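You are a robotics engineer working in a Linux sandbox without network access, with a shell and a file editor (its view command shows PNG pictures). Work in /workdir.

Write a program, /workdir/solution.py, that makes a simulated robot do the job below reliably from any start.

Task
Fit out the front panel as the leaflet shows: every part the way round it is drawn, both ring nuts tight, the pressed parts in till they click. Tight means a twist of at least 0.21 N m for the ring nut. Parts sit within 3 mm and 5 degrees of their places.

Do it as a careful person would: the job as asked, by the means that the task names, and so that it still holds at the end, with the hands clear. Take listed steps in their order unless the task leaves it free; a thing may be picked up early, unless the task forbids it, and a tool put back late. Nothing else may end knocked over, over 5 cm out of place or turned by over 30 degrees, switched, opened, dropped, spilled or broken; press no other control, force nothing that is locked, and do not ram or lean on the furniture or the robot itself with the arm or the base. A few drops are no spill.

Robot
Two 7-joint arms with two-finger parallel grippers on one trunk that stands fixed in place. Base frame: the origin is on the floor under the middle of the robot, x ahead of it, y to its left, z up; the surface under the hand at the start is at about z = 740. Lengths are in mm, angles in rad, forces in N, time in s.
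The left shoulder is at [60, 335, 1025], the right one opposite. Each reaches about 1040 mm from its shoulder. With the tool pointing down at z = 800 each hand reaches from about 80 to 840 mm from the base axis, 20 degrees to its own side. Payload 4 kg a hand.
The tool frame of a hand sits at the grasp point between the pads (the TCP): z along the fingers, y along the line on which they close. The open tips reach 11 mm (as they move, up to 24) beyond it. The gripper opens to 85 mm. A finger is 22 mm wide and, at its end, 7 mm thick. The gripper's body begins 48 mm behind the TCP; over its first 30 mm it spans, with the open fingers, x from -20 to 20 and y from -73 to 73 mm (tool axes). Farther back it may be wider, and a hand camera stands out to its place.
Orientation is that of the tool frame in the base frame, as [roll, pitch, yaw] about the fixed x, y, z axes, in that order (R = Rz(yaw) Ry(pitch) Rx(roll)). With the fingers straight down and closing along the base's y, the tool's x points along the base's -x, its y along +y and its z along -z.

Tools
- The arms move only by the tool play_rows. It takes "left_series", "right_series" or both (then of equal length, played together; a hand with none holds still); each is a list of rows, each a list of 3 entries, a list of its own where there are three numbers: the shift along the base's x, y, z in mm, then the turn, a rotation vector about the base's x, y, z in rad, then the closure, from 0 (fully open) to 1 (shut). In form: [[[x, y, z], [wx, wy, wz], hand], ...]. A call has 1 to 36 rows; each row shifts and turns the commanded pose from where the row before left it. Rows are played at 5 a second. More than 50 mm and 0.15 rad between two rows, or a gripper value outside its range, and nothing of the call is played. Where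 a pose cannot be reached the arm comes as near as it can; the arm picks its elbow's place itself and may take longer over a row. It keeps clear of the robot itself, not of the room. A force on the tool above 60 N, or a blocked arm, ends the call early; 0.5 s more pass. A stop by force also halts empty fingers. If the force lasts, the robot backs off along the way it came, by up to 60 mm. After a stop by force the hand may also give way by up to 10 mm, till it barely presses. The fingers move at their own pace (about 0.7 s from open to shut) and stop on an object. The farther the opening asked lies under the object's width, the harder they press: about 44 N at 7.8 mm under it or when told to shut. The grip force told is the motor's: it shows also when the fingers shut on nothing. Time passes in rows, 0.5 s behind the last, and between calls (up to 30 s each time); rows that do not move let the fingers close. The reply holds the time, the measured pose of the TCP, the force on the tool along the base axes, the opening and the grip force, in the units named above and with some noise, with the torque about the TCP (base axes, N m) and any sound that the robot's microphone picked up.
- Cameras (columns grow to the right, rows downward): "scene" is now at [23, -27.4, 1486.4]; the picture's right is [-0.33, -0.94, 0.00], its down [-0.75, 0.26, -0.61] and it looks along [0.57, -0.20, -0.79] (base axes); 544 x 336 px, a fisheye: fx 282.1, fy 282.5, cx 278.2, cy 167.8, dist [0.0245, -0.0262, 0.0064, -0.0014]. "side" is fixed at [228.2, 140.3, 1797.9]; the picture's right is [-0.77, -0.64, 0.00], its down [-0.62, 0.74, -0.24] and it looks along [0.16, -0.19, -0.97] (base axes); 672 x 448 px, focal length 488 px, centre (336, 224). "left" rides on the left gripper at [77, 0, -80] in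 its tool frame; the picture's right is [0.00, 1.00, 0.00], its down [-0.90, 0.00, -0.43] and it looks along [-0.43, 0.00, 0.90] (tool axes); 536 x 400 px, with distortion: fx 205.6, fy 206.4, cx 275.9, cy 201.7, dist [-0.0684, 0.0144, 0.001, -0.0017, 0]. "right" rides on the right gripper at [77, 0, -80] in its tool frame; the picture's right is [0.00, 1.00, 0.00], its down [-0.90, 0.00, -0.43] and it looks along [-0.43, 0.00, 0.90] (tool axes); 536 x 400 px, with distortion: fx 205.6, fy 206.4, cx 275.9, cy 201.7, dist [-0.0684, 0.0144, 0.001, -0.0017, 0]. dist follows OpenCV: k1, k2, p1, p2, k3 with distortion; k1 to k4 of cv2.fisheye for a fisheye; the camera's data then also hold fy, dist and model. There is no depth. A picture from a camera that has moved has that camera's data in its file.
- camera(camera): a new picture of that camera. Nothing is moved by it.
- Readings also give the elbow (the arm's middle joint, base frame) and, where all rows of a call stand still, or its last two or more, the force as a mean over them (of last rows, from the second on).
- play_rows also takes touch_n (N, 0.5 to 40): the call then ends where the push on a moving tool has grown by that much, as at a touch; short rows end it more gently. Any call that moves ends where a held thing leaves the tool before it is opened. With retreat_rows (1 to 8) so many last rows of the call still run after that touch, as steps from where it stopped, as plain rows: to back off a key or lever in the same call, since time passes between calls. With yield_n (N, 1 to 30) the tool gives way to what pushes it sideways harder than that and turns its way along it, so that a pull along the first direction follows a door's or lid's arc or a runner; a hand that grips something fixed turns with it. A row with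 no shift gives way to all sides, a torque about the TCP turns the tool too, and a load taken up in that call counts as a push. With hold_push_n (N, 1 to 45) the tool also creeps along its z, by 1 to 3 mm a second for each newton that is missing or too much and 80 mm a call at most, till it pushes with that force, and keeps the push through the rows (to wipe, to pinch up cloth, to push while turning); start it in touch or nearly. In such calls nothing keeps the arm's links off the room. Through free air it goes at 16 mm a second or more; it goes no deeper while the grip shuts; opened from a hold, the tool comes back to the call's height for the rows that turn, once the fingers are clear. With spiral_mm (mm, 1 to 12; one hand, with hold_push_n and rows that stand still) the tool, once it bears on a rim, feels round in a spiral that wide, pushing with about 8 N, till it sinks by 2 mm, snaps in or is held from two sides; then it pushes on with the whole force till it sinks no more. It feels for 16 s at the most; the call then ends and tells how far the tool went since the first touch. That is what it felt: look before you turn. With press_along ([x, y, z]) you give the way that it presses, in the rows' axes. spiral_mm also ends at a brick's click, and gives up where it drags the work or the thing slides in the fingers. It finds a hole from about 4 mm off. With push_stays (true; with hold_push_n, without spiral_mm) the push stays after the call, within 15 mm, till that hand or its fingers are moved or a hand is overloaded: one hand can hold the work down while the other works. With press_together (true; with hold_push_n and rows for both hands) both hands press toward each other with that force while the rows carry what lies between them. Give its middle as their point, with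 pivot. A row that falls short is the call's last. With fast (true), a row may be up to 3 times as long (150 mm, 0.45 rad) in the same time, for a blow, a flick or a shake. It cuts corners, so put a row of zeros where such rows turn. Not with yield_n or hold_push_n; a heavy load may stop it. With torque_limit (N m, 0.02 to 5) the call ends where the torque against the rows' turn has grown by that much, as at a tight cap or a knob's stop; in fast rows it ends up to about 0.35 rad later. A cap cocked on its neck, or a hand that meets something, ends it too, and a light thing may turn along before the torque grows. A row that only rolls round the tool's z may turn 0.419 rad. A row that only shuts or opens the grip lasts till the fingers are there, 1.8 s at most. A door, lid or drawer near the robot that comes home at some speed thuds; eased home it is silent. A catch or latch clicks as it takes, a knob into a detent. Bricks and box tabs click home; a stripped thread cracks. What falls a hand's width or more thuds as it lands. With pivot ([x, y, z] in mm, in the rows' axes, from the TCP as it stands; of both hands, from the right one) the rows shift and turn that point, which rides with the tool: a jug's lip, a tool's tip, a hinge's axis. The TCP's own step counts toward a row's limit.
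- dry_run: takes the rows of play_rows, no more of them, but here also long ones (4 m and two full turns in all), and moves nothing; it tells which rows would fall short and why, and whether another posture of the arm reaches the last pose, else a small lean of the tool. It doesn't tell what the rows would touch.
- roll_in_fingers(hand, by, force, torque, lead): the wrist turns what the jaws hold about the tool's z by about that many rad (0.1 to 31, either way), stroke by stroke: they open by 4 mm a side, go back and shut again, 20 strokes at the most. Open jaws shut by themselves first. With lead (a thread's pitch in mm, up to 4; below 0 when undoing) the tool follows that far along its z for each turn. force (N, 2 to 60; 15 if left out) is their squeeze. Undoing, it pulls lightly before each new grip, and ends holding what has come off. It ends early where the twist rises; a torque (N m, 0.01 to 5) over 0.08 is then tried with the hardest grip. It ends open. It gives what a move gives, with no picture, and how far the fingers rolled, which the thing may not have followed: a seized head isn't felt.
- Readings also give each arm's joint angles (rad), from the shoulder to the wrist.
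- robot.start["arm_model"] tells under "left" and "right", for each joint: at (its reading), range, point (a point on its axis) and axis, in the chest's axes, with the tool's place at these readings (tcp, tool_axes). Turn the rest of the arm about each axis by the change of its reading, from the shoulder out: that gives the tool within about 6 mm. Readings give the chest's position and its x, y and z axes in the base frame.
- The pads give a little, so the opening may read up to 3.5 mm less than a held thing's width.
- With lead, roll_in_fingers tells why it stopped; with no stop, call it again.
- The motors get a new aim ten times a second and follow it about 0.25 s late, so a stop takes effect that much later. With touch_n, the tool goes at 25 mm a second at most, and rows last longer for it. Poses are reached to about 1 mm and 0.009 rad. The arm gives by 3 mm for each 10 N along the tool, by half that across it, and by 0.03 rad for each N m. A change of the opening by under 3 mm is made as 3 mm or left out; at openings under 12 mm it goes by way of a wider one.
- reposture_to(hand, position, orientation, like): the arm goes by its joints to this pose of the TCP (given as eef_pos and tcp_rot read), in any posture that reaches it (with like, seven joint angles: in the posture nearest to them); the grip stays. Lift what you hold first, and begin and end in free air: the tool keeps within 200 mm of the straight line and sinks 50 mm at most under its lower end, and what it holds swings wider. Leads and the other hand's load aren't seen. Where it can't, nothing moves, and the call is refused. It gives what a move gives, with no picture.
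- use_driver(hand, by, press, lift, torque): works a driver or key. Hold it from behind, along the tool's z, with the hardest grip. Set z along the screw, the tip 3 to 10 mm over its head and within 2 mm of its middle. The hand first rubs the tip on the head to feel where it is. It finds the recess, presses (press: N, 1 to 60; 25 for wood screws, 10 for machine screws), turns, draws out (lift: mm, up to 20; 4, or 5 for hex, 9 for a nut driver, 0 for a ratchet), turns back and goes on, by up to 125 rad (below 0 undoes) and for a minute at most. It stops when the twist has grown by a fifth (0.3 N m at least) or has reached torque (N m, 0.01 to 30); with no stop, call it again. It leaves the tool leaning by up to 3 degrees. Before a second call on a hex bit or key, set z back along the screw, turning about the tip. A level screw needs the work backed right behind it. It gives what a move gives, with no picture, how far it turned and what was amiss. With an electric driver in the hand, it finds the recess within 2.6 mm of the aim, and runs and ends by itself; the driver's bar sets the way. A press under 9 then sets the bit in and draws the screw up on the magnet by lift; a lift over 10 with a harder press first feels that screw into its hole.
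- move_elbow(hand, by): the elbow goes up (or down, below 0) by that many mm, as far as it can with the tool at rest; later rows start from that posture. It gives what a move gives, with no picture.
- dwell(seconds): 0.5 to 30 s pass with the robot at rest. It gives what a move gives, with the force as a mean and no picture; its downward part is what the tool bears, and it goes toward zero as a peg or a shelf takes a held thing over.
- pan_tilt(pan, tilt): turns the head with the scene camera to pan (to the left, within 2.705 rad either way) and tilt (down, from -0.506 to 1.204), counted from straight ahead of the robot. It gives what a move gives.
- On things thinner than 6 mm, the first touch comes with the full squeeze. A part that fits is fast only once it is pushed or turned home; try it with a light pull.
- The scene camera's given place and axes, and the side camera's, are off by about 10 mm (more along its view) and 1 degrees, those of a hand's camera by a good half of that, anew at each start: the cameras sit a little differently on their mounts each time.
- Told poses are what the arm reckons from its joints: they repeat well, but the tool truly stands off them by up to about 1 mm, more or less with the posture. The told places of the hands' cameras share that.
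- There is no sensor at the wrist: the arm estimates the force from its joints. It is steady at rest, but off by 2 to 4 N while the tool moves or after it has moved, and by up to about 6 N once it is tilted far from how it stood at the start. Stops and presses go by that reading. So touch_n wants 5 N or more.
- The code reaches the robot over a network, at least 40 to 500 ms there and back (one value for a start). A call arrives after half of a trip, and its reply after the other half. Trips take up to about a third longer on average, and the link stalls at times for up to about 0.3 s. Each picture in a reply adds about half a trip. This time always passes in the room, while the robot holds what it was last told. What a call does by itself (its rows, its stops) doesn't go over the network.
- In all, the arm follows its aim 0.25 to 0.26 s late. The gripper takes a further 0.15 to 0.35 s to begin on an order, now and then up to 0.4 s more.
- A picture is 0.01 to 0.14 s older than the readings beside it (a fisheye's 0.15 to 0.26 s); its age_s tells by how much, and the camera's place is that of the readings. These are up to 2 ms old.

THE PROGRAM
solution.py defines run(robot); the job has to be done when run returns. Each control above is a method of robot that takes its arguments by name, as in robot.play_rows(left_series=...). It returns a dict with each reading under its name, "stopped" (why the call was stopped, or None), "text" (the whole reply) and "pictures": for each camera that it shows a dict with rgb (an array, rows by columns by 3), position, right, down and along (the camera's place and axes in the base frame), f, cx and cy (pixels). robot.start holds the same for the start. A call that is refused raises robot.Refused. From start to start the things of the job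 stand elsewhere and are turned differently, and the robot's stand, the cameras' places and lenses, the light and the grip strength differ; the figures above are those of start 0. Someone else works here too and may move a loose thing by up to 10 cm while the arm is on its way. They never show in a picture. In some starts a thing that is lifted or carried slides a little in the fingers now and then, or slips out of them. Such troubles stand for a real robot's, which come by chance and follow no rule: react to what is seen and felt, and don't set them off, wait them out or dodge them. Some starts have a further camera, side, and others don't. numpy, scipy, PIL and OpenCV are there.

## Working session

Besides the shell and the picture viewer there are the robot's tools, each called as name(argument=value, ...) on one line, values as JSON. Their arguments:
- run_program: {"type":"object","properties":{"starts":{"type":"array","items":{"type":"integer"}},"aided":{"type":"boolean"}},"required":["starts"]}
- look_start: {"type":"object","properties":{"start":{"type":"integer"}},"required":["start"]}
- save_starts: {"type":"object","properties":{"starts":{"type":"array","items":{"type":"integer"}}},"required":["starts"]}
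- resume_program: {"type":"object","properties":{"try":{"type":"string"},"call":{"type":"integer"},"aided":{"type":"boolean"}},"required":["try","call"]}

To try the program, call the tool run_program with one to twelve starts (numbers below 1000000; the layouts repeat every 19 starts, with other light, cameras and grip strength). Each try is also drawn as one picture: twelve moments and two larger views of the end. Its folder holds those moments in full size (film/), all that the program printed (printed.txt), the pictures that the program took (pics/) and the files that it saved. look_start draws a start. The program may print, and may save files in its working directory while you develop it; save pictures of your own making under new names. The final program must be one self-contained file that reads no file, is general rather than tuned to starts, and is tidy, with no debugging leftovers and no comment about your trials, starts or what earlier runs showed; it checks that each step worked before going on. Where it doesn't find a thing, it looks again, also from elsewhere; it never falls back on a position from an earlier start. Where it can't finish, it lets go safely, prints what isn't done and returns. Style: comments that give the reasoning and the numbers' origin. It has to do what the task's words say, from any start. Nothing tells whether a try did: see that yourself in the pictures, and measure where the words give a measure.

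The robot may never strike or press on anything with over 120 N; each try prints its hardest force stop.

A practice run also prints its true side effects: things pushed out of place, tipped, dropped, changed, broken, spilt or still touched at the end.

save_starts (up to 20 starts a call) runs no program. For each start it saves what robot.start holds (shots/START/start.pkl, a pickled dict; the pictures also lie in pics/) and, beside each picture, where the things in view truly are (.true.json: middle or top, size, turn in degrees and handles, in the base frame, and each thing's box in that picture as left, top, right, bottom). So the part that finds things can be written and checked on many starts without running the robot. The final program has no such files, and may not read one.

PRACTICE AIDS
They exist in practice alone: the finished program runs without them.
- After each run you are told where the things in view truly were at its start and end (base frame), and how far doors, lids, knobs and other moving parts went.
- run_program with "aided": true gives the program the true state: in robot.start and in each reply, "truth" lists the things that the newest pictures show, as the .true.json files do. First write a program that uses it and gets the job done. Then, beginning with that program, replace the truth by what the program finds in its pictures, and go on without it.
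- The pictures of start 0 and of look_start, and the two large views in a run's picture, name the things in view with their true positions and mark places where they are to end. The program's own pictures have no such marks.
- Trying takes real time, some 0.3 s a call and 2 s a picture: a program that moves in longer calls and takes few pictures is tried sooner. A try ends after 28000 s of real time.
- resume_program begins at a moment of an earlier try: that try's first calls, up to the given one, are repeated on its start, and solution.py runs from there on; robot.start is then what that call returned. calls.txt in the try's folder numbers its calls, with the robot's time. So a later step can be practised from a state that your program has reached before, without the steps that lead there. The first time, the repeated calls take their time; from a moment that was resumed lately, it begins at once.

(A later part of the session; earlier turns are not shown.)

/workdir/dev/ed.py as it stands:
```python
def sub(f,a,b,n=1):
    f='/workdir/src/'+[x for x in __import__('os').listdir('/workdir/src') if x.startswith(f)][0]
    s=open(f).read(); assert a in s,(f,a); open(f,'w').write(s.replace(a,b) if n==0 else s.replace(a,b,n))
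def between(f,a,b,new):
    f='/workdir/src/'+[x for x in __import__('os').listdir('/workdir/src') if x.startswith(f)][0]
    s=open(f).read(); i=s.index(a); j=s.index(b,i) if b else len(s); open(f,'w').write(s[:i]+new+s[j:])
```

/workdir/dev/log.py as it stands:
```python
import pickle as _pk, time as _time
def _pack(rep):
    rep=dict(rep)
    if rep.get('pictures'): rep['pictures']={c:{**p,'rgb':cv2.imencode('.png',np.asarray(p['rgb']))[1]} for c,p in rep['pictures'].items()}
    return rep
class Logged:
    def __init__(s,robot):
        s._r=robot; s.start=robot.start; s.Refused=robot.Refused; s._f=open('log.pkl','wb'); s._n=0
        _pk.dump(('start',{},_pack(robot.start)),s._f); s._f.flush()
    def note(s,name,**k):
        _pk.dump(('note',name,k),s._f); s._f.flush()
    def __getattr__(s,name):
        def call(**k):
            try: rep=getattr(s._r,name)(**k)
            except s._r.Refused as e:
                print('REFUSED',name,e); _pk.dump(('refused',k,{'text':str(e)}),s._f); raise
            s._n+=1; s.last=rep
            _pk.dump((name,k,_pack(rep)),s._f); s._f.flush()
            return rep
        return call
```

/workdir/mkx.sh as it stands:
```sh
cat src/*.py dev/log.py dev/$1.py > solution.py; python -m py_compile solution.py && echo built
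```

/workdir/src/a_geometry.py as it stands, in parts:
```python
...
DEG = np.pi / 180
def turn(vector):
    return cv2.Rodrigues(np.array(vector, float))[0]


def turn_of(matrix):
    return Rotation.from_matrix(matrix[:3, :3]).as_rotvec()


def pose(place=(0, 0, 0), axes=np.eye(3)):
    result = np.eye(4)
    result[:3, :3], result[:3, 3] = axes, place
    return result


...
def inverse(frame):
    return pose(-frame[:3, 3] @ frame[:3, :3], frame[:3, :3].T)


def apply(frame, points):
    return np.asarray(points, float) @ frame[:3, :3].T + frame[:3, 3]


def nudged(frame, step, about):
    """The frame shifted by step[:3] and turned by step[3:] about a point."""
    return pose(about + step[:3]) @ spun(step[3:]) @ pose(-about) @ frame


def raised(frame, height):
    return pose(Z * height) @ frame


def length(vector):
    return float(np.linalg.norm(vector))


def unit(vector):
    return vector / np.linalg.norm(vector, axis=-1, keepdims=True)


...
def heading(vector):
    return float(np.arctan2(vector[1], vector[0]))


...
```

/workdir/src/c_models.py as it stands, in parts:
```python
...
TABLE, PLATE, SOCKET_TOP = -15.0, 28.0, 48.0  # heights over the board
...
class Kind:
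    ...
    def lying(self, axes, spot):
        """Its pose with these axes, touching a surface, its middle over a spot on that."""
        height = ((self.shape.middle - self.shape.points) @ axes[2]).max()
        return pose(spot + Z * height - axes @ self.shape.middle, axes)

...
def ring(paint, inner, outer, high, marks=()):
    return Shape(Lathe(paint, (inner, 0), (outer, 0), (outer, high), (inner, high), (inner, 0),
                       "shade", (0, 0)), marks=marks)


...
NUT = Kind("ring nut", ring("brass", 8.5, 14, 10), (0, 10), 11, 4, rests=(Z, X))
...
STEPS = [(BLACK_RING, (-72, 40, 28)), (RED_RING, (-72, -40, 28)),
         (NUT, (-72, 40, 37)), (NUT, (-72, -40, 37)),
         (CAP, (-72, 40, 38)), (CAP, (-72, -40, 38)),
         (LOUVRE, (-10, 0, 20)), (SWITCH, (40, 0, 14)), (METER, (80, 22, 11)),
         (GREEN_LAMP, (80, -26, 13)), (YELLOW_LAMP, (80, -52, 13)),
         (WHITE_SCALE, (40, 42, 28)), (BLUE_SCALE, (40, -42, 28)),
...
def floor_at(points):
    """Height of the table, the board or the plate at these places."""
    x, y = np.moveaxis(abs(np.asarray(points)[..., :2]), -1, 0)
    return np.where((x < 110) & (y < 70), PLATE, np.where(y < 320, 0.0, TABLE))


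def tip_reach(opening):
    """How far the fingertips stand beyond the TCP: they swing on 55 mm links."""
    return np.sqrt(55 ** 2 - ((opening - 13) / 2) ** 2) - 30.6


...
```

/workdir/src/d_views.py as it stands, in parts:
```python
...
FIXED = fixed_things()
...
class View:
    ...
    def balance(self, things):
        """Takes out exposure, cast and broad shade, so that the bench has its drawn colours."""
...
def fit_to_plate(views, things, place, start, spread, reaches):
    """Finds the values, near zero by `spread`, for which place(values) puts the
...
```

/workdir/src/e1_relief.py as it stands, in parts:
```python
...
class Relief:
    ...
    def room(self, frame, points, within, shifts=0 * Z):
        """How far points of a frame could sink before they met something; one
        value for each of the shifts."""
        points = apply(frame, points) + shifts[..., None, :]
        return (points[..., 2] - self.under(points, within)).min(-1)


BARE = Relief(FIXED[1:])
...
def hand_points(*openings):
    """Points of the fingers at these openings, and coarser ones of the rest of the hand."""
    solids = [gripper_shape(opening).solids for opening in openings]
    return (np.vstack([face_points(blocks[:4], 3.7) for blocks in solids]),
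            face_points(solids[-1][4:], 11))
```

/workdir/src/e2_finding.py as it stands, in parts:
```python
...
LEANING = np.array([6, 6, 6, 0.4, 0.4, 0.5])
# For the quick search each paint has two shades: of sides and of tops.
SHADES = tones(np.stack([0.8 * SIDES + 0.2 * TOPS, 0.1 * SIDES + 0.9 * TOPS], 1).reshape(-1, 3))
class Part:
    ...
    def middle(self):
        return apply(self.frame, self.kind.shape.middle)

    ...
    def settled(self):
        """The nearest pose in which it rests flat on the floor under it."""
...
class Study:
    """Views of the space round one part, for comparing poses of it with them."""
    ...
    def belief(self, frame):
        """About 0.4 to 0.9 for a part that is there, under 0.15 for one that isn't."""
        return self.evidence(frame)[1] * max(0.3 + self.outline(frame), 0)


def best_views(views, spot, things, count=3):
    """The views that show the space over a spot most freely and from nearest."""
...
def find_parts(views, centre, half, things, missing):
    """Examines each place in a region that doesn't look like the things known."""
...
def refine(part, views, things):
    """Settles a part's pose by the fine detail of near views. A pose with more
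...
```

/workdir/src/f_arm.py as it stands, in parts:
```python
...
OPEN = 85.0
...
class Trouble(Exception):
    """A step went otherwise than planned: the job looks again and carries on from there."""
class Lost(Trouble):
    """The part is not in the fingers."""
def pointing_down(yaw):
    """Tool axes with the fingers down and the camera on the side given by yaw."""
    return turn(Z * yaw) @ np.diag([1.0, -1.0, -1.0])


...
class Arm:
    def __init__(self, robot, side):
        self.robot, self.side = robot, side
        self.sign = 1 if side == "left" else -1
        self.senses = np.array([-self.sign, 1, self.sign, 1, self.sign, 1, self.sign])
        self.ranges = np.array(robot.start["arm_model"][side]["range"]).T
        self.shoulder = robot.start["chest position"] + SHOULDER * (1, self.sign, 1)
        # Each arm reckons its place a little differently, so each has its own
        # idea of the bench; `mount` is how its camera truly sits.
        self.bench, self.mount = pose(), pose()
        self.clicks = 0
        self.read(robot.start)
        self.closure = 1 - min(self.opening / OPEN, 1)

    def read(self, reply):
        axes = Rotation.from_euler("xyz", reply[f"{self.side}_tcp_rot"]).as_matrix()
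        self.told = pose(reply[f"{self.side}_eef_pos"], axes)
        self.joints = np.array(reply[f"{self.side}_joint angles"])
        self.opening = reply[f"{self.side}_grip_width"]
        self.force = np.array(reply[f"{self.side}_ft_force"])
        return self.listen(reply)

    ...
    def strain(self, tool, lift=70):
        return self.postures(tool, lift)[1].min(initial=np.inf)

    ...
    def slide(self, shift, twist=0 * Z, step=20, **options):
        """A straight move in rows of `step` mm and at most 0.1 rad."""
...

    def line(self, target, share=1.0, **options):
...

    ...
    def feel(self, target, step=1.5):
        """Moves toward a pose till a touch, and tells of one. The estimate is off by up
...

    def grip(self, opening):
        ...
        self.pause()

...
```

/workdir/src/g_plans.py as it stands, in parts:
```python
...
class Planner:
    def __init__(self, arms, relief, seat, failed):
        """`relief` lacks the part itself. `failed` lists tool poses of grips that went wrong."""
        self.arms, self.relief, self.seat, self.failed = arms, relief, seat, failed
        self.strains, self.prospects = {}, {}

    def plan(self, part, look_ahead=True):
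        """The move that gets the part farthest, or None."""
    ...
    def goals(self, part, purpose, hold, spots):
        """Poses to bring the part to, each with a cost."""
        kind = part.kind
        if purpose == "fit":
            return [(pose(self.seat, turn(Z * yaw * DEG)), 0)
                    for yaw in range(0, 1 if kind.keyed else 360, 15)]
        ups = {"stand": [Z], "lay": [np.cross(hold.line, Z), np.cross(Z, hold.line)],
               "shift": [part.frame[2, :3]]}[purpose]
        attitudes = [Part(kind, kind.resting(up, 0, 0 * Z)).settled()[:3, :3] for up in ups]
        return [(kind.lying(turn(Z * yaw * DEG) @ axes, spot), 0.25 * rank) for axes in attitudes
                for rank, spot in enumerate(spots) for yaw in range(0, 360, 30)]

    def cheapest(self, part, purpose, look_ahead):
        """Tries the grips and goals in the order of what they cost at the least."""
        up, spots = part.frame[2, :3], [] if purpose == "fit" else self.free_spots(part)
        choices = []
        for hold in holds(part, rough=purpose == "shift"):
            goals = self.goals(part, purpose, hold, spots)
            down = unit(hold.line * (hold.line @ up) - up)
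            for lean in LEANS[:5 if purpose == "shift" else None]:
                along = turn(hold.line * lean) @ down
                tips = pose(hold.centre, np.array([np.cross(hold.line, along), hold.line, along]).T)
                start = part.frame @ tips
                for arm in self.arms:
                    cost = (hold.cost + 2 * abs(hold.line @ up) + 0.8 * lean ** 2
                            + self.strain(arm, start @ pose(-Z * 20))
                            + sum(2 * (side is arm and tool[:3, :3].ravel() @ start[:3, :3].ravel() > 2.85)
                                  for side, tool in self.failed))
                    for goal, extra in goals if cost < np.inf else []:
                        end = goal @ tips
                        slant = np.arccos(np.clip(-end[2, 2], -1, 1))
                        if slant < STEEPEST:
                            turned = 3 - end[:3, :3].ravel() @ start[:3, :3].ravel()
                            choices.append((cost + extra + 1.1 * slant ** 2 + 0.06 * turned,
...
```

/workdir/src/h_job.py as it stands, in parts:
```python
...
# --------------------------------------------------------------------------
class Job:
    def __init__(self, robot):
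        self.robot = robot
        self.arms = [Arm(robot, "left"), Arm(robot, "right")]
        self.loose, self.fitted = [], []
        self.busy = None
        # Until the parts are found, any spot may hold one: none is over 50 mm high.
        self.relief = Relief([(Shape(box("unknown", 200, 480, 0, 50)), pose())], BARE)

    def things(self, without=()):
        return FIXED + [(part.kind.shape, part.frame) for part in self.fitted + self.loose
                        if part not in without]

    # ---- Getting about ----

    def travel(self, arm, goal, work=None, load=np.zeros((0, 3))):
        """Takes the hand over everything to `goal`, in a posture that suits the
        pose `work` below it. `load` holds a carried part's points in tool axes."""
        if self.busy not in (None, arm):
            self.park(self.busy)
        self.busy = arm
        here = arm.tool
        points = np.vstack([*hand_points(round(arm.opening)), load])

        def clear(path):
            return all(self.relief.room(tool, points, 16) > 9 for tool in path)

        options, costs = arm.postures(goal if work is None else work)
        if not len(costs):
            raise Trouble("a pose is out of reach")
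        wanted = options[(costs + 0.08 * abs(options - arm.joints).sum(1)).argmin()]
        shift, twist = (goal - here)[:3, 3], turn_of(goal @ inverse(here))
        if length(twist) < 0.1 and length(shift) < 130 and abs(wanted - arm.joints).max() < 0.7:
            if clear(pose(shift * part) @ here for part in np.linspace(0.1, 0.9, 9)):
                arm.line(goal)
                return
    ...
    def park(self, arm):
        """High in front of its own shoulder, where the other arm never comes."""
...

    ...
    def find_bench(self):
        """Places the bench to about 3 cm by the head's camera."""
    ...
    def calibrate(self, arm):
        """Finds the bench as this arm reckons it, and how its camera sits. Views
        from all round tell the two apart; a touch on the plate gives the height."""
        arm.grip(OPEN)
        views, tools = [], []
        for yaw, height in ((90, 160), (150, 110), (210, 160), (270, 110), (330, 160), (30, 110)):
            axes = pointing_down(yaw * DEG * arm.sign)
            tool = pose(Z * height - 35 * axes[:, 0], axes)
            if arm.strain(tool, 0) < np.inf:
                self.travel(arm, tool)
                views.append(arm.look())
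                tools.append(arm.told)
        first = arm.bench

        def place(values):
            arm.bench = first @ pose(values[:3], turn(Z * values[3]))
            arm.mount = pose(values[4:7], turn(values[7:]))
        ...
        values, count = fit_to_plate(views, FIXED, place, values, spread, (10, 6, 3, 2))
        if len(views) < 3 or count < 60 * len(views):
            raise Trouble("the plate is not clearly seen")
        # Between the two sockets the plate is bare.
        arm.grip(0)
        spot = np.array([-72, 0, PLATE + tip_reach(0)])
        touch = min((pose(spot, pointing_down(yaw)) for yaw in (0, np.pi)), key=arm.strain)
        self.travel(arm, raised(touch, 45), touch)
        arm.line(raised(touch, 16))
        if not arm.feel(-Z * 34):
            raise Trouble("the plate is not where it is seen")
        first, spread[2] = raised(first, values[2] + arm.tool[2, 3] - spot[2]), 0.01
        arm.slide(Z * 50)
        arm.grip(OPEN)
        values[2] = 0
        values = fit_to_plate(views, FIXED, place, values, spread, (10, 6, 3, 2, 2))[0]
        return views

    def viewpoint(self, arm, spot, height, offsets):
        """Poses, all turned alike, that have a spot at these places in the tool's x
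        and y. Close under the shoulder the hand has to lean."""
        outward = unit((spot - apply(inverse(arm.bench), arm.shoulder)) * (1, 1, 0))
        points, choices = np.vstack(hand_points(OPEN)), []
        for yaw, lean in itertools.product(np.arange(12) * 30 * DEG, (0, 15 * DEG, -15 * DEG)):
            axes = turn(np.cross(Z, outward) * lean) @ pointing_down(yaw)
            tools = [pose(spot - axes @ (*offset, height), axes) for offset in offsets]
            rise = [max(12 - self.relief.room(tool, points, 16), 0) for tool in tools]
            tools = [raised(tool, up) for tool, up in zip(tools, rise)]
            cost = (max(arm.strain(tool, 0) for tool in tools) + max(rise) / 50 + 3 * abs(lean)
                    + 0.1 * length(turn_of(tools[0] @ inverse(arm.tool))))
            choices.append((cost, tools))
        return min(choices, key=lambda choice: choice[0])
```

```bash
cd /workdir; python - <<'E'
exec(open('/workdir/dev/ed.py').read())
sub('g_','''        return [(kind.lying(turn(Z * yaw * DEG) @ axes, spot), 0.25 * rank) for axes in attitudes
                for rank, spot in enumerate(spots) for yaw in range(0, 360, 30)]
''','''        goals = []
        for axes, (rank, spot), yaw in itertools.product(attitudes, enumerate(spots), range(0, 360, 30)):
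            goal, cost = kind.lying(turn(Z * yaw * DEG) @ axes, spot), 0.25 * rank
            if abs(goal[2, 2]) < 0.5:
                # Laid on its side, it has to be within easy reach from beyond its head.
                ahead = heading(-goal[:, 2])
                tool = pose(spot + Z * 20, turn(Z * ahead) @ turn(-Y * 55 * DEG) @ pointing_down(0))
                cost += min(3, *(self.strain(arm, tool) for arm in self.arms))
            goals.append((goal, cost))
        return goals
''')
sub('g_','''        """`relief` lacks the part itself. `failed` lists tool poses of grips that went wrong."""''','''        """The first arm is the one at hand. `relief` lacks the part itself.
        `failed` lists (arm, tool pose) of grips that went wrong."""''')
sub('g_','''                for arm in self.arms:
                    cost = (hold.cost + 2 * abs(hold.line @ up) + 0.8 * lean ** 2
''','''                for rank, arm in enumerate(self.arms):
                    cost = (hold.cost + 2 * abs(hold.line @ up) + 0.8 * lean ** 2 + 0.4 * rank
''')
sub('g_','''            goals = self.goals(part, purpose, hold, spots)
''','''            goals = self.goals(part, purpose, hold, spots) if purpose == "lay" or not choices else goals
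''')
between('h_','class Job:','    # ---- Getting about','''class Job:
    def __init__(self, robot):
        self.robot = robot
        self.arms = [Arm(robot, "left"), Arm(robot, "right")]
        self.loose, self.fitted = [], []
        self.busy = None  # the arm that is over the bench
        self.held = None  # the move under way
        self.surveys = self.clicks_before = 0

    def parts(self, without=None):
        return [(part.kind.shape, part.frame) for part in self.fitted + self.loose if part is not without]

    def things(self, without=None):
        return FIXED + self.parts(without)

    def relief(self, without=None):
        return Relief(self.parts(without), BARE)

''')
between('h_','        here = arm.tool\n','        options, costs','''        here, relief = arm.tool, self.relief()
        points = np.vstack([*hand_points(round(arm.opening)), load])

        def clear(path):
            # Any spot may hold a part that has been moved there: they are up to 28 mm high.
            return all(min(relief.room(tool, points, 16), apply(tool, points)[:, 2].min() - 28) > 9
                       for tool in path)

''')
sub('h_','''        for yaw, height in ((90, 160), (150, 110), (210, 160), (270, 110), (330, 160), (30, 110)):
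            axes = pointing_down(yaw * DEG * arm.sign)
            tool = pose(Z * height - 35 * axes[:, 0], axes)
''','''        for yaw, side, height in ((90, 0, 160), (150, 100, 120), (210, -100, 160),
                                  (270, 0, 110), (330, -100, 160), (30, 100, 120)):
            axes = pointing_down(yaw * DEG * arm.sign)
            tool = pose((0, side * arm.sign, height) - 35 * axes[:, 0], axes)
''')
sub('h_','''        arm.line(raised(touch, 16))
        if not arm.feel(-Z * 34):''','''        arm.line(raised(touch, 16))
        if not arm.feel(raised(touch, -18)):''')
between('h_','        values = fit_to_plate(views, FIXED, place, values, spread, (10, 6, 3, 2, 2))[0]',None,'''        fit_to_plate(views, FIXED, place, values, spread, (10, 6, 3, 2, 2))
        arm.calibrated = arm.bench

    # ---- Looking for parts ----

    def look(self, arm, over_plate=False):
        """A picture. Over the plate it also sets right the millimetre by which
        the arm's reckoning is off in its present posture."""
        arm.bench = arm.calibrated
        view, things = arm.look(), self.things()
        view.balance(things)
        if over_plate:
            if self.held:
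                things = things + [(self.held.part.kind.shape, arm.tool @ inverse(self.held.grasp))]
            frame, (hand, tool) = view.frame, view.hand[0]

            def place(values):
                error = nudged(pose(), values, frame[:3, 3])
                view.frame, view.hand = error @ frame, [(hand, error @ tool)]
                arm.bench = arm.calibrated @ inverse(error)

            spread = np.repeat([0.5, 0.002], 3)
            if fit_to_plate([view], things, place, 0 * spread, spread, (5, 3, 2))[1] < 25:
                place(0 * spread)
        return view

    def viewpoint(self, arm, spot, height, offsets):
        """The cost of, and the poses for, views that have a spot at these places in
        the tool's x and y. Close under the shoulder the hand has to lean."""
        outward = unit((spot - apply(inverse(arm.bench), arm.shoulder)) * (1, 1, 0))
        points, relief, choices = np.vstack(hand_points(OPEN)), self.relief(), []
        for yaw, lean in itertools.product(np.arange(12) * 30 * DEG, (0, 15 * DEG, -15 * DEG)):
            axes = turn(np.cross(Z, outward) * lean) @ pointing_down(yaw)
            tools = [pose(spot - axes @ (*offset, height), axes) for offset in offsets]
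            rise = [max(12 - relief.room(tool, points, 16), 0) for tool in tools]
            tools = [raised(tool, up) for tool, up in zip(tools, rise)]
            cost = (max(arm.strain(tool, 0) for tool in tools) + max(rise) / 50 + 3 * abs(lean)
                    + 0.1 * length(turn_of(tools[0] @ inverse(arm.tool))) + 0.3 * (arm is not self.busy))
            choices.append((cost, tools))
        return min(choices, key=lambda choice: choice[0])

    def views_of(self, spot, height, offsets, arms, over_plate=False):
        (cost, tools), arm = min(((self.viewpoint(arm, spot, height, offsets), arm) for arm in arms),
                                 key=lambda choice: choice[0][0])
        views = []
        for tool in tools if cost < np.inf else []:
            self.travel(arm, tool)
            if arm.opening < OPEN - 3:
                arm.grip(OPEN)
            views.append(self.look(arm, over_plate))
        return views

    def review(self, views, centre, half, doubted=None):
        """Brings the list of loose parts up to date in a region."""
        for part in [part for part in self.loose if (abs(part.middle - centre)[:2] < half).all()]:
            things = self.things(part)
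            seen = best_views(views, part.middle * (1, 1, 0), things)
            if seen and part is not doubted:
                study = Study(part, seen, things, fine=False)
                part.frame = study.fit(part.frame, RESTING, rounds=3)
                part.belief = study.belief(part.frame)
            if part is doubted or part.belief < 0.18:
                self.loose.remove(part)
        missing = Counter(kind for kind, _ in STEPS) - Counter(part.kind for part in self.loose + self.fitted)
        found = find_parts(views, centre, half, self.things(), missing)
        self.loose += sorted(found, key=lambda part: -part.belief)

    def survey(self):
        """Looks over the whole table, each time from other places."""
        aside = 35 * turn(Z * 2.4 * self.surveys) @ X * (self.surveys > 0)
        self.surveys += 1
        views = []
        for arm in sorted(self.arms, key=lambda arm: arm is not self.busy):
            for x, y in ((60, 90), (-40, 90), (-150, 60), (-120, 230), (-120, 380), (60, 380), (60, 230)):
                views += self.views_of(np.array([x, y * arm.sign, 0]) + aside, 150, [(50, 0)], [arm])
        self.review(views, -10 * X, (176, 480))

    def find(self, kind, seat):
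        """A part of this kind, just seen from near: the one handled last, if any."""
        for _ in range(4):
            if not any(part.kind is kind for part in self.loose):
                self.survey()
            part = next((part for part in self.loose if part.kind is kind), None)
            if part is None:
                continue
            spot = np.r_[part.middle[:2], max(floor_at(part.middle), 0)]
            # Three views 70 mm apart give a part's height to about half a millimetre.
            views = self.views_of(spot, 60, [(65, 35), (65, -35), (5, 0)], self.arms, spot[2] == PLATE)
            if views and length((part.frame[:3, 3] - seat)[:2]) < 5:
                refine(part, views, self.things(part))
                if part.belief > 0.18:
                    return part
            self.review(views, spot, 60, doubted=part)
            for part in self.loose:
                if part.kind is kind and length((part.middle - spot)[:2]) < 30:
                    refine(part, views, self.things(part))
                    self.loose.insert(0, self.loose.pop(self.loose.index(part)))
                    return part
        raise Trouble("it is nowhere to be seen")

    # ---- Moving a part ----

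    def pick(self, move):
        arm, part = move.arm, move.part
        tool = part.frame @ move.grasp
        back = unit(Z - tool[:3, 1] * tool[2, 1])
        self.travel(arm, pose(back * 40) @ tool, tool)
        arm.grip(move.opening)
        # A last look, with this hand's own camera, in case the part has been moved.
        view = self.look(arm, floor_at(part.middle) == PLATE)
        study = Study(part, [view], self.things(part), fine=True)
        frame = study.fit(part.frame, RESTING * (0.3, 0.3, 0.5, 1, 1, 0.1))
        if study.belief(frame) < 0.15 or length((frame - part.frame) @ (*part.kind.shape.middle, 1)) > 3:
            raise Trouble("the part is no longer where it was")
        part.frame, tool = frame, frame @ move.grasp
        for height, step in ((14, 3), (6, 2), (0, 1.5)):
            if arm.feel(pose(back * height) @ tool, step):
                if (arm.tool - tool)[2, 3] > 2:
                    raise Trouble("the fingers met something")
                arm.slide(back * 0.8)
        arm.grip(0)
        # The pads give by up to 3.5 mm; a roughly held part twists to any width.
        if not (-5 < arm.opening - move.hold.width < 2.5 if move.hold.exact else arm.opening > 4):
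            raise Trouble("the fingers did not close on the part as planned")
        self.loose.remove(part)
        self.held, self.clicks_before = move, arm.clicks
        arm.slide(back * 30, step=4)

    def carry(self, move, frame, height):
        """Takes the held part to `height` over a pose."""
        self.travel(move.arm, raised(frame, height) @ move.grasp, frame @ move.grasp,
                    apply(inverse(move.grasp), move.part.kind.shape.points))

    def check_hold(self, move):
        """Sees how the part sits in the fingers."""
        arm, view = move.arm, self.look(move.arm, move.purpose == "fit")
        if arm.opening < 4:
            raise Lost("the fingers are empty")
        if move.hold.exact:
            part = Part(move.part.kind, arm.tool @ inverse(move.grasp))
            study = Study(part, [view], self.things(), fine=True)
            frame = study.fit(part.frame, HELD, arm.tool[:3, :3])
            move.grasp = inverse(frame) @ arm.tool

    def let_go(self, frame):
        """Opens the fingers just clear of the part, now expected at `frame`, and lifts them away."""
        move, self.held = self.held, None
        move.part.frame = frame
        self.loose.insert(0, move.part)
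        move.arm.grip(max(move.hold.width, move.arm.opening) + 2 * RELEASE_GAP)
        move.arm.slide(Z * 35, step=5)

    def set_down(self, move):
        arm = move.arm
        self.carry(move, move.goal, move.drop + 15)
        self.check_hold(move)
        arm.feel(raised(move.goal, move.drop - 3 * (move.drop < 1)) @ move.grasp)
        if (arm.tool @ inverse(move.grasp) - move.goal)[2, 3] > move.drop + 4:
            raise Trouble("something is in the way of the part")
        self.let_go(move.goal)

    def insert(self, move):
        arm, kind = move.arm, move.part.kind

        def height():
            return (arm.tool @ inverse(move.grasp) - move.goal)[2, 3]

        for _ in range(2):
            self.carry(move, move.goal, kind.entry + 11)
            self.check_hold(move)
            # Friction shifts the arm as it starts downward, so the aim is set right
            # in stages. Inside the hole it only sinks, and lets the hole guide it.
            if not any(arm.feel(raised(move.goal, kind.entry + above) @ move.grasp) for above in (7, 4, 1.5)):
                arm.feel(raised(arm.tool, move.drop - height() - (move.drop < 1)))
            if height() > max(move.drop, kind.proud) + 2:
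                arm.pause(3, hold_push_n=10, spiral_mm=4, press_along=(-arm.bench[:3, 2]).tolist())
            if height() < kind.entry - 3.5:
                self.let_go(raised(move.goal, kind.proud))
                return
            arm.slide(Z * 12, step=4)
        raise Trouble("the part does not go in")

    def recover(self, trouble):
        """Leaves the hand empty and clear: a part still held goes back where it was."""
        arm, move = self.busy, self.held
        if move and not isinstance(trouble, Lost):
            try:
                arm.slide(Z * 20, step=4)
                self.carry(move, move.part.frame, 30)
                arm.feel(raised(move.part.frame, -3) @ move.grasp)
                self.let_go(move.part.frame)
                return
            except Trouble:
                pass
        if self.held:
            self.let_go(Part(move.part.kind, arm.tool @ inverse(move.grasp)).settled())
        elif arm:
            if arm.closure == 1 and arm.opening > 4:
                arm.grip(arm.opening + 9)
            arm.slide(Z * 40, step=8)

    # ---- Making a part fast ----

    def reach_over(self, part, seat, opening, tips, yaws):
        """Brings the fingers, pointing down, to 8 mm over the height `tips` at a
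        seat. Gives the arm and the pose that has the fingertips at that height."""
        relief, points = self.relief(part), np.vstack(hand_points(opening))
        choices = [(arm, pose((*seat[:2], tips + tip_reach(opening)), pointing_down(yaw * DEG)))
                   for arm in self.arms for yaw in yaws]
        arm, tool = min(choices, key=lambda choice: (
            choice[0].strain(choice[1]) + 0.5 * (choice[0] is not self.busy)
            + 0.1 * length(turn_of(choice[1] @ inverse(choice[0].tool)))
            + 2 * max(2 - relief.room(choice[1], points, 3), 0)))
        self.travel(arm, raised(tool, 45), tool)
        self.look(arm, over_plate=True)
        arm.grip(opening)
        for height, step in ((14, 4), (8, 2)):
            if arm.feel(raised(tool, height + part.frame[2, 3] - seat[2]), step):
                raise Trouble("the fingers met something")
        return arm, tool

    def press(self, part, seat):
        """Presses with the fingertips, a little harder each time, until it clicks."""
        kind = part.kind
        opening, top = kind.press
        # The fingers stand on the long sides of a box's rim.
        yaws = range(0, 360, 30) if kind.round else (0, 180) if kind.half[0] > kind.half[1] else (90, 270)
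        arm, tool = self.reach_over(part, seat, opening, seat[2] + top, yaws)
        if not arm.feel(raised(tool, -3)):
            raise Trouble("the fingers found nothing to press")
        for force in range(10, 50, 5):
            arm.pause(5, hold_push_n=force)
            if self.clicked():
                break
        else:
            # The push's estimate may be 4 N too high; the arm gives 3 mm for 10 N.
            arm.slide(-Z * 2.5, step=0.5)
        arm.slide(Z * 50, step=8)
        if not self.clicked():
            raise Trouble("it did not click")

    def clicked(self):
        return sum(arm.clicks for arm in self.arms) > self.clicks_before

    def tighten(self, part, seat):
        """Screws a nut down its last 4 mm of 1.5 mm thread, to 0.35 N m: the task
        asks for 0.21, and the wrist's torque is only an estimate."""
        width = 2 * NUT.half[0]
        # The tips extend as the fingers shut, and stay 2.5 mm clear of the ring.
        tips = seat[2] + 2.5 + tip_reach(width) - tip_reach(width + 10)
        arm, tool = self.reach_over(part, seat, width + 10, tips, range(0, 360, 30))
        if arm.feel(raised(tool, max(part.frame[2, 3] - seat[2], 0))):
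            raise Trouble("the fingers met something")
        tight = False
        for _ in range(4):
            reply = arm.read(self.robot.roll_in_fingers(hand=arm.side, by=31, force=15, torque=0.35, lead=1.5))
            tight = "torque asked for" in reply["text"]
            if tight:
                break
        down = (arm.tool - tool)[2, 3] < 2
        arm.grip(width + 10)
        arm.slide(Z * 45, step=8)
        if not (tight and down):
            raise Trouble("the nut did not run down and tighten")

    # ---- The steps ----

    def do_step(self, kind, seat):
        """Looks, does what the part's state calls for, and looks again."""
        failed, last = [], "it took too many moves"
        for attempt in range(14):
            try:
                part = self.find(kind, seat)
                if in_place(part, seat):
                    if kind.press:
                        self.press(part, seat)
                    elif kind is NUT:
                        self.tighten(part, seat)
                    self.loose.remove(part)
                    self.fitted.append(Part(kind, pose(seat)))
                    return
                arms = sorted(self.arms, key=lambda arm: arm is not self.busy)
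                move = Planner(arms, self.relief(part), seat, failed).plan(part)
                if move is None:
                    raise Trouble("no grip reaches it")
                failed.append((move.arm, part.frame @ move.grasp))
                self.pick(move)
                (self.insert if move.purpose == "fit" else self.set_down)(move)
                failed.pop()
            except Trouble as trouble:
                last = trouble
                print(f"{kind.name}: {trouble}; looking again")
                self.recover(trouble)
        raise Trouble(f"{kind.name}: {last}")


def in_place(part, seat):
    """Whether it is in its hole or on its pin, upright and turned as drawn, well
    inside the task's 3 mm and 5 degrees; pressing takes it the rest of the way."""
    kind, off = part.kind, part.frame[:3, 3] - seat
    highest = max(kind.entry - 3.5, 0) if kind.press else kind.proud + 2.5
    return (length(off[:2]) < 2.2 and off[2] < highest and part.tilt < 10 * DEG
            and (not kind.keyed or abs(heading(part.frame[:, 0])) < 3 * DEG))


def run(robot):
    job = Job(robot)
    try:
        job.find_bench()
        for arm in job.arms:
            job.park(arm)
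        for arm in job.arms:
            job.calibrate(arm)
        for kind, seat in STEPS:
            job.do_step(kind, np.array(seat, float))
    except Trouble as trouble:
        print(f"Stopped: {trouble}")
    if job.busy:
        job.park(job.busy)
    left = [kind.name for kind, _ in STEPS[len(job.fitted):]]
    print("Not done: " + ", ".join(left) if left else "The panel is fitted out.")
''')
sub('h_','self.held, self.clicks_before = move, arm.clicks','self.held, self.clicks_before = move, sum(arm.clicks for arm in self.arms)')
sub('f_','self.bench, self.mount = pose(), pose()','self.bench = self.calibrated = self.mount = pose()')
sub('e2','# For the quick search','HELD = np.array([1.5, 0.4, 0.7, 0.015, 0.02, 0.04])  # in the tool\'s axes\n# For the quick search')
E
cat > dev/x6.py <<'E'

np.set_printoptions(suppress=True,precision=1,linewidth=200)
_run=run
def run(robot):
    robot=Logged(robot); T0=_time.process_time(); st={'P':None,'truth':[]}
    def now(): return '[%4.0f %4.0f c%d]'%(st.get('t',0),_time.process_time()-T0,robot._n)
    def wrap(cls,name,after=None,before=None):
        f=getattr(cls,name)
        def g(s,*a,**k):
            b=before(s,*a,**k) if before else None
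            r=f(s,*a,**k)
            if 't' in getattr(robot,'last',{}): st['t']=robot.last['t']
            if after: after(s,r,b,*a,**k)
            return r
        setattr(cls,name,g)
    def true(part):
        tr=st['truth']; c=[t for t in tr if t['name']==part.kind.name]
        if not c or st['P'] is None: return ''
        t=min(c,key=lambda t:length(np.array(t['centre'])-st['P']-part.middle))
        return ' TRUE d%s tilt %s yaw %s'%(part.middle-(np.array(t['centre'])-st['P']),t['tilt'],t['yaw']+90)
    def show(p): return '%s at %s tilt %.0f yaw %.1f b %.2f'%(p.kind.name,p.frame[:3,3] if p.tilt<.2 else p.middle,p.tilt/DEG,heading(p.frame[:,0])/DEG,p.belief)+true(p)
    def looked(arm,v,b):
        st['truth']=robot.last.get('truth') or []
        for t in st['truth']:
            if t['name']=='panel plate': st['P']=np.r_[t['centre'][:2],755.]
    wrap(Arm,'look',looked)
    def joblook(job,v,b,arm,over_plate=False):
        e=inverse(arm.bench)@arm.calibrated; st['reg']=(apply(e,arm.tool[:3,3])-arm.tool[:3,3])
        robot.note('view',tag='job',side=arm.side,frame=v.frame,tool=v.hand[0][1],opening=arm.opening,parts=[(p.kind.name,p.frame) for p in job.fitted+job.loose],held=job.held and (job.held.part.kind.name,job.held.grasp),step=len(job.fitted),why=st.get('why'))
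    wrap(Job,'look',joblook)
    def why(w): return lambda *a,**k: st.update(why=w)
    wrap(Job,'calibrate',lambda j,r,b,arm:(print(now(),'cal',arm.side,arm.bench[:3,3],'yaw %.2f'%(turn_of(arm.bench)[2]/DEG),arm.mount[:3,3],turn_of(arm.mount)*1000),robot.note('cal',side=arm.side,bench=arm.bench,mount=arm.mount)))
    wrap(Job,'survey',lambda j,r,b:print(now(),'survey',len(j.loose),'missing',[k.name for k in Counter(k for k,_ in STEPS)-Counter(p.kind for p in j.loose+j.fitted)],'extra',[k.name for k in Counter(p.kind for p in j.loose+j.fitted)-Counter(k for k,_ in STEPS)]),why('survey'))
    wrap(Job,'find',lambda j,p,b,*a:print(now(),'see',show(p)),why('find'))
    def tell(j,m):
        st['why']='pick'; a=m.part.frame@m.grasp; b=m.goal@m.grasp; f=lambda t:'%.0f/%.0f'%(np.arccos(-t[2,2].clip(-1,1))/DEG,heading(t[:,0])/DEG)
        print(now(),'  %s %s %s o%d %s>%s drop %.1f cost %.2f %s'%(m.purpose,m.arm.side[0],'' if m.hold.exact else 'ROUGH',m.opening,f(a),f(b),m.drop,m.cost,m.goal[:2,3].round() if m.purpose!='fit' else ''))
        return m.part.middle
    wrap(Job,'pick',lambda j,r,b,m:print(now(),'  picked: refit',m.part.middle-b,'w %.1f/%.1f'%(m.arm.opening,m.hold.width)),tell)
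    def held(j,r,b,m):
        mid=m.part.kind.shape.middle; d=apply(inverse(m.grasp),mid)-apply(inverse(b),mid); p=Part(m.part.kind,m.arm.tool@inverse(m.grasp))
        print(now(),'  held d',d,'turn',turn_of(inverse(m.grasp)@b)/DEG,'reg',st['reg'],true(p))
    wrap(Job,'check_hold',held,lambda j,m:(st.update(why='held'),m.grasp)[1])
    def pause(arm,r,b,rows=1,**k):
        if 'spiral_mm' in k: print(now(),'  spiral',(arm.tool-b)[:3,3],robot.last['stopped'])
        elif 'hold_push_n' in k: st.setdefault('push',[]).append('%d:%.1f%s'%(k['hold_push_n'],arm.tool[2,3]+arm.tool[2,2]*tip_reach(arm.opening),'*' if robot.last.get('heard') else ''))
    wrap(Arm,'pause',pause,lambda arm,*a,**k:arm.tool)
    wrap(Job,'let_go',None,lambda j,f:print(now(),'  let go at',(j.held.arm.tool@inverse(j.held.grasp)-j.held.goal)[:3,3],'F',j.held.arm.force))
    wrap(Job,'press',lambda j,r,b,*a:print(now(),'  pressed',' '.join(st.pop('push',[]))),why('press'))
    wrap(Job,'tighten',lambda j,r,b,*a:print(now(),'  tight'),why('tighten'))
    _run(robot); print(now())
E
sh mkx.sh x6
```

```text
built
```

run_program(starts=[0,8,3], aided=true)

```text
start 0: the program ran to its end; ended at 2219 s after 1030 calls; force stops 0; side effects: none; picture: runs/013_start0/film.png
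truly, at the start (base frame, mm): black insulating ring middle [420.0, -222.0, 759.0], turned 2.0 degrees; red insulating ring middle [416.0, -282.0, 759.0], turned 170.0 degrees; vent louvre middle [574.0, 99.0, 765.0], turned -73.0 degrees; current meter middle [345.0, 145.0, 768.0], turned 104.0 degrees; rocker switch middle [514.0, 215.0, 762.0], turned -132.0 degrees; green lamp middle [435.0, 311.0, 746.0], turned -137.0 degrees; yellow lamp middle [547.0, -160.0, 761.0], turned -4.0 degrees; dust cap middle [351.0, 38.0, 763.0], turned -108.0 degrees; dust cap middle [385.0, 274.0, 748.0], turned 86.0 degrees; white scale ring middle [583.0, -205.0, 759.0], turned -90.0 degrees; blue scale ring middle [568.0, -294.0, 759.0], turned 149.0 degrees; pointer knob middle [553.0, -411.0, 748.0], turned -43.0 degrees; pointer knob middle [457.0, 47.0, 763.0], turned -61.0 degrees; ring nut middle [423.0, -345.0, 760.0], turned -90.0 degrees; ring nut middle [503.0, -345.0, 760.0], turned -90.0 degrees; panel plate middle [498.0, -60.0, 783.0], turned -90.0 degrees
truly, at the end (base frame, mm): black insulating ring middle [426.0, -20.0, 787.0], turned 4.0 degrees; red insulating ring middle [427.0, -100.0, 787.0], turned 162.0 degrees; vent louvre middle [488.0, -60.0, 787.0], turned -90.0 degrees; current meter middle [578.0, -38.0, 780.0], turned -90.0 degrees; rocker switch middle [538.0, -60.0, 782.0], turned -90.0 degrees; green lamp middle [578.0, -86.0, 783.0], turned 83.0 degrees; yellow lamp middle [547.0, -166.0, 762.0], turned -88.0 degrees; dust cap middle [426.0, -20.0, 804.0], turned 162.0 degrees; dust cap middle [426.0, -100.0, 804.0], turned 13.0 degrees; white scale ring middle [583.0, -205.0, 759.0], turned -90.0 degrees; blue scale ring middle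 [568.0, -294.0, 759.0], turned 149.0 degrees; pointer knob middle [553.0, -411.0, 748.0], turned -43.0 degrees; pointer knob middle [457.0, 47.0, 763.0], turned -61.0 degrees; ring nut middle [426.0, -20.0, 797.0], turned -99.0 degrees; ring nut middle [426.0, -100.0, 797.0], turned -103.0 degrees
1 c852] see green lamp at [ 79.9 -26.   14.9] tilt 0 yaw 77.1 b 0.67 TRUE d[-0.1 -0.   0.9] tilt 0 yaw 176.0
green lamp: the fingers found nothing to press; looking again
[1952  303 c866] see green lamp at [ 79.6 -26.   15.1] tilt 0 yaw 37.3 b 0.65 TRUE d[-0.4 -0.1  1.1] tilt 0 yaw 176.0
green lamp: the fingers found nothing to press; looking again
[1974  306 c880] see green lamp at [ 80.1 -26.3  14.9] tilt 0 yaw 43.5 b 0.67 TRUE d[-0.9 -0.3  0.9] tilt 0 yaw 176.0
green lamp: the fingers found nothing to press; looking again
[1996  308 c894] see green lamp at [ 79.9 -25.9  14.7] tilt 0 yaw 35.9 b 0.67 TRUE d[-0.1  0.1  0.7] tilt 0 yaw 176.0
green lamp: the fingers found nothing to press; looking again
[2017  311 c908] see green lamp at [ 79.7 -25.8  14.7] tilt 0 yaw 52.2 b 0.67 TRUE d[-0.3  0.2  0.7] tilt 0 yaw 176.0
green lamp: the fingers found nothing to press; looking again
[2039  313 c922] see green lamp at [ 79.7 -25.9  14.8] tilt 0 yaw 59.7 b 0.66 TRUE d[-0.3  0.1  0.8] tilt 0 yaw 176.0
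green lamp: the fingers found nothing to press; looking again
[2062  315 c936] see green lamp at [ 80.  -25.8  14.9] tilt 0 yaw 81.2 b 0.66 TRUE d[0.  0.2 0.9] tilt 0 yaw 176.0
green lamp: the fingers found nothing to press; looking again
[2083  318 c950] see green lamp at [ 80.  -25.8  15. ] tilt 0 yaw 52.3 b 0.64 TRUE d[-1.   0.1  1. ] tilt 0 yaw 175.0
green lamp: the fingers found nothing to press; looking again
[2105  321 c964] see green lamp at [ 79.9 -25.9  14.7] tilt 0 yaw 14.5 b 0.66 TRUE d[-0.1  0.   0.7] tilt 0 yaw 174.0
green lamp: the fingers found nothing to press; looking again
[2127  323 c978] see green lamp at [ 80.1 -26.2  14.8] tilt 0 yaw 29.6 b 0.67 TRUE d[-0.9 -0.2  0.8] tilt 0 yaw 175.0
green lamp: the fingers found nothing to press; looking again
[2149  326 c992] see green lamp at [ 80.  -25.7  14.9] tilt 0 yaw 40.2 b 0.63 TRUE d[-0.9  0.3  0.9] tilt 0 yaw 174.0
green lamp: the fingers found nothing to press; looking again
[2171  329 c1006] see green lamp at [ 80.1 -25.7  14.8] tilt 0 yaw 22.0 b 0.65 TRUE d[-0.9  0.2  0.8] tilt 0 yaw 173.0
green lamp: the fingers found nothing to press; looking again
[2193  332 c1020] see green lamp at [ 79.5 -25.9  14.7] tilt 0 yaw 9.5 b 0.67 TRUE d[-0.4  0.1  0.7] tilt 0 yaw 173.0
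green lamp: the fingers found nothing to press; looking again
Stopped: green lamp: the fingers found nothing to press
Not done: green lamp, yellow lamp, white scale ring, blue scale ring, pointer knob, pointer knob
[2202  332 c1030]

start 8: the program crashed; ended at 1569 s after 656 calls; force stops 0; side effects: none; picture: runs/013_start8/film.png
truly, at the start (base frame, mm): black insulating ring middle [473.0, -155.0, 759.0], turned -90.0 degrees; red insulating ring middle [473.0, -225.0, 759.0], turned -90.0 degrees; vent louvre middle [615.0, 137.0, 765.0], turned 107.0 degrees; current meter middle [413.0, 327.0, 762.0], turned 65.0 degrees; rocker switch middle [516.0, 329.0, 752.0], turned 106.0 degrees; green lamp middle [395.0, 23.0, 761.0], turned -163.0 degrees; yellow lamp middle [543.0, -120.0, 761.0], turned -12.0 degrees; dust cap middle [570.0, 321.0, 751.0], turned 140.0 degrees; dust cap middle [387.0, 67.0, 763.0], turned 140.0 degrees; white scale ring middle [633.0, -155.0, 759.0], turned -90.0 degrees; blue scale ring middle [653.0, -232.0, 759.0], turned 100.0 degrees; pointer knob middle [399.0, -267.0, 763.0], turned 34.0 degrees; pointer knob middle [584.0, -360.0, 748.0], turned 167.0 degrees; ring nut middle [473.0, -307.0, 760.0], turned -134.0 degrees; ring nut middle [567.0, -313.0, 760.0], turned -176.0 degrees; panel plate middle [548.0, -10.0, 783.0], turned -90.0 degrees
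truly, at the end (base frame, mm): black insulating ring middle [475.0, 30.0, 787.0], turned -82.0 degrees; red insulating ring middle [476.0, -51.0, 787.0], turned -86.0 degrees; vent louvre middle [615.0, 137.0, 765.0], turned 107.0 degrees; current meter middle [413.0, 327.0, 762.0], turned 65.0 degrees; rocker switch middle [516.0, 329.0, 752.0], turned 106.0 degrees; green lamp middle [395.0, 23.0, 761.0], turned -163.0 degrees; yellow lamp middle [543.0, -120.0, 761.0], turned -12.0 degrees; dust cap middle [570.0, 321.0, 751.0], turned 140.0 degrees; dust cap middle [417.0, -143.0, 763.0], turned -157.0 degrees; white scale ring middle [633.0, -155.0, 759.0], turned -90.0 degrees; blue scale ring middle [653.0, -232.0, 759.0], turned 100.0 degrees; pointer knob middle [399.0, -267.0, 763.0], turned 34.0 degrees; pointer knob middle [584.0, -360.0, 748.0], turned 167.0 degrees; ring nut middle [476.0, -50.0, 797.0], turned -141.0 degrees; ring nut middle [476.0, 30.0, 797.0], turned 157.0 degrees; panel plate middle [548.0, -10.0, 783.0], turned -90.0 degrees
t [-130.8 -134.7    7.9] tilt 90 yaw -154.6 b 0.70 TRUE d[ 0.2  0.3 -0.1] tilt 90 yaw -65.0
[1340  295 c542]   fit r  o26 55/115>35/111 drop 4.0 cost 20.53 
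[1370  295 c553]   picked: refit [-0.1 -0.2 -0. ] w 15.6/16.0
dust cap: there is no clear way for the hand; looking again
[1370  295 c558]   let go at [ -62.4 -165.2  -30.3] F [-0.5 -2.   7.6]
[1394  301 c570] see dust cap at [-130.2 -134.4    7.9] tilt 90 yaw -154.7 b 0.68 TRUE d[-0.2 -0.4 -0.1] tilt 90 yaw -65.0
[1394  302 c570]   fit r  o26 55/115>35/112 drop 4.0 cost 22.52 
[1424  302 c581]   picked: refit [ 0.1 -0.3 -0. ] w 15.6/16.0
dust cap: there is no clear way for the hand; looking again
[1424  302 c586]   let go at [ -63.5 -164.9  -29.8] F [-1.  -0.9  2.9]
[1448  308 c598] see dust cap at [-131.5 -133.2    7.9] tilt 90 yaw -155.0 b 0.69 TRUE d[-0.5 -0.2 -0.1] tilt 90 yaw -65.0
[1448  309 c598]   fit r  o26 55/114>35/131 drop 4.0 cost 24.53 
[1479  309 c609]   picked: refit [ 0.  -0.3 -0. ] w 15.6/16.0
REFUSED reposture_to it found no way there; nothing moved
dust cap: a move was refused: it found no way there; nothing moved; looking again
[1479  309 c615]   let go at [ -62.9 -163.2  -29.8] F [-0.8 -0.3  8. ]
[1508  325 c627] see dust cap at [-130.8 -132.8    7.9] tilt 90 yaw 23.6 b 0.69 TRUE d[ 0.2  0.2 -0.1] tilt 90 yaw -65.0
[1508  326 c627]   fit r  o26 55/114>35/124 drop 4.0 cost 26.52 
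[1548  326 c638]   picked: refit [-0.4 -0.3 -0. ] w 15.6/16.0
REFUSED reposture_to it found no way there; nothing moved
dust cap: a move was refused: it found no way there; nothing moved; looking again
[1548  326 c644]   let go at [ -63.7 -163.3  -29.5] F [-0.9 -0.1  8. ]
Stopped: dust cap: a move was refused: it found no way there; nothing moved
Traceback (most recent call last):
  File "solution.py", line 1892, in run
    _run(robot); print(now())
    ~~~~^^^^^^^
  File "solution.py", line 1819, in run
    job.park(job.busy)
    ~~~~~~~~^^^^^^^^^^
  File "solution.py", line 1435, in park
    self.travel(arm, inverse(arm.bench) @ pose(place, pointing_down(np.pi)))
    ~~~~~~~~~~~^^^^^^^^^^^^^^^^^^^^^^^^^^^^^^^^^^^^^^^^^^^^^^^^^^^^^^^^^^^^^
  File "solution.py", line 1421, in travel
    raise Trouble("there is no clear way for the hand")
<run_path>.Trouble: there is no clear way for the hand

start 3: the program ran to its end; ended at 1488 s after 543 calls; force stops 0; side effects: none; picture: runs/013_start3/film.png
truly, at the start (base frame, mm): black insulating ring middle [373.0, -55.0, 759.0], turned -90.0 degrees; red insulating ring middle [373.0, -125.0, 759.0], turned -90.0 degrees; vent louvre middle [509.0, 355.0, 765.0], turned -102.0 degrees; current meter middle [438.0, 255.0, 770.0], turned -90.0 degrees; rocker switch middle [484.0, 220.0, 762.0], turned 38.0 degrees; green lamp middle [416.0, 408.0, 761.0], turned 122.0 degrees; yellow lamp middle [295.0, 396.0, 761.0], turned -53.0 degrees; dust cap middle [478.0, 185.0, 763.0], turned -75.0 degrees; dust cap middle [370.0, 433.0, 748.0], turned 47.0 degrees; white scale ring middle [533.0, -55.0, 759.0], turned -90.0 degrees; blue scale ring middle [526.0, -109.0, 759.0], turned -100.0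 degrees; pointer knob middle [329.0, -280.0, 748.0], turned -11.0 degrees; pointer knob middle [326.0, -89.0, 763.0], turned 155.0 degrees; ring nut middle [373.0, -195.0, 760.0], turned -90.0 degrees; ring nut middle [453.0, -195.0, 760.0], turned -90.0 degrees; panel plate middle [448.0, 90.0, 783.0], turned -90.0 degrees
truly, at the end (base frame, mm): black insulating ring middle [377.0, 130.0, 787.0], turned -91.0 degrees; red insulating ring middle [376.0, 50.0, 787.0], turned -94.0 degrees; vent louvre middle [509.0, 355.0, 765.0], turned -102.0 degrees; current meter middle [438.0, 255.0, 770.0], turned -90.0 degrees; rocker switch middle [484.0, 220.0, 762.0], turned 38.0 degrees; green lamp middle [421.0, 411.0, 761.0], turned 34.0 degrees; yellow lamp middle [301.0, 400.0, 762.0], turned 36.0 degrees; dust cap middle [376.0, 130.0, 804.0], turned 137.0 degrees; dust cap middle [371.0, -41.0, 763.0], turned -28.0 degrees; white scale ring middle [533.0, -55.0, 759.0], turned -90.0 degrees; blue scale ring middle [526.0, -109.0, 759.0], turned -100.0 degrees; pointer knob middle [329.0, -280.0, 748.0], turned -11.0 degrees; pointer knob middle [326.0, -89.0, 763.0], turned 155.0 degrees; ring nut middle [376.0, 50.0, 797.0], turned -99.0 degrees; ring nut middle [376.0, 130.0, 797.0], turned -100.0 degrees
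; looking again
[1179  273 c467]   let go at [  0.2 -82.1 -29.6] F [-1.5 -0.1  0.2]
[1213  298 c479] see dust cap at [ -77.1 -130.9    7.9] tilt 90 yaw 152.4 b 0.81 TRUE d[-0.1  0.1 -0.1] tilt 90 yaw 62.0
[1213  299 c479]   fit l  o26 55/62>35/55 drop 4.0 cost 8.61 
dust cap: there is no clear way for the hand; looking again
[1213  316 c486] see dust cap at [ -77.1 -131.     8. ] tilt 90 yaw -30.5 b 0.74 TRUE d[-0.1  0.  -0. ] tilt 90 yaw 62.0
[1213  317 c486]   fit l  o26 55/62>35/61 drop 4.0 cost 10.60 
dust cap: there is no clear way for the hand; looking again
[1213  340 c493] see dust cap at [ -77.1 -131.     7.9] tilt 90 yaw -28.0 b 0.81 TRUE d[-0.1  0.  -0.1] tilt 90 yaw 62.0
[1213  340 c493]   fit l  o26 55/62>35/67 drop 4.0 cost 12.61 
dust cap: there is no clear way for the hand; looking again
[1213  357 c500] see dust cap at [ -77.1 -130.9    7.9] tilt 90 yaw -28.2 b 0.77 TRUE d[-0.1  0.1 -0.1] tilt 90 yaw 62.0
[1213  358 c500]   fit l  o26 55/62>35/55 drop 4.0 cost 14.61 
dust cap: there is no clear way for the hand; looking again
[1213  383 c507] see dust cap at [ -77.3 -131.2    7.2] tilt 90 yaw -28.2 b 0.80 TRUE d[-0.3 -0.2 -0.8] tilt 90 yaw 62.0
[1213  383 c507]   fit l  o26 55/62>35/60 drop 4.0 cost 16.75 
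dust cap: there is no clear way for the hand; looking again
[1213  400 c514] see dust cap at [ -77.2 -130.9    7.9] tilt 90 yaw 152.5 b 0.79 TRUE d[-0.2  0.1 -0.1] tilt 90 yaw 62.0
[1213  401 c514]   fit l  o26 55/62>35/56 drop 4.0 cost 18.60 
dust cap: there is no clear way for the hand; looking again
[1213  428 c521] see dust cap at [ -77.2 -130.9    7.9] tilt 90 yaw 154.7 b 0.80 TRUE d[-0.2  0.1 -0.1] tilt 90 yaw 62.0
[1213  429 c521]   fit l  o26 55/62>35/58 drop 4.0 cost 20.60 
dust cap: there is no clear way for the hand; looking again
[1213  453 c528] see dust cap at [ -77.  -130.8    7.9] tilt 90 yaw 152.3 b 0.79 TRUE d[-0.   0.2 -0.1] tilt 90 yaw 62.0
[1213  453 c528]   fit l  o26 55/62>35/59 drop 4.0 cost 22.61 
dust cap: there is no clear way for the hand; looking again
[1213  480 c535] see dust cap at [ -77.1 -130.9    7.9] tilt 90 yaw 152.6 b 0.79 TRUE d[-0.1  0.1 -0.1] tilt 90 yaw 62.0
[1213  480 c535]   fit l  o26 55/62>35/67 drop 4.0 cost 24.61 
dust cap: there is no clear way for the hand; looking again
Stopped: dust cap: there is no clear way for the hand
Not done: dust cap, vent louvre, rocker switch, current meter, green lamp, yellow lamp, white scale ring, blue scale ring, pointer knob, pointer knob
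[1213  480 c539]
```

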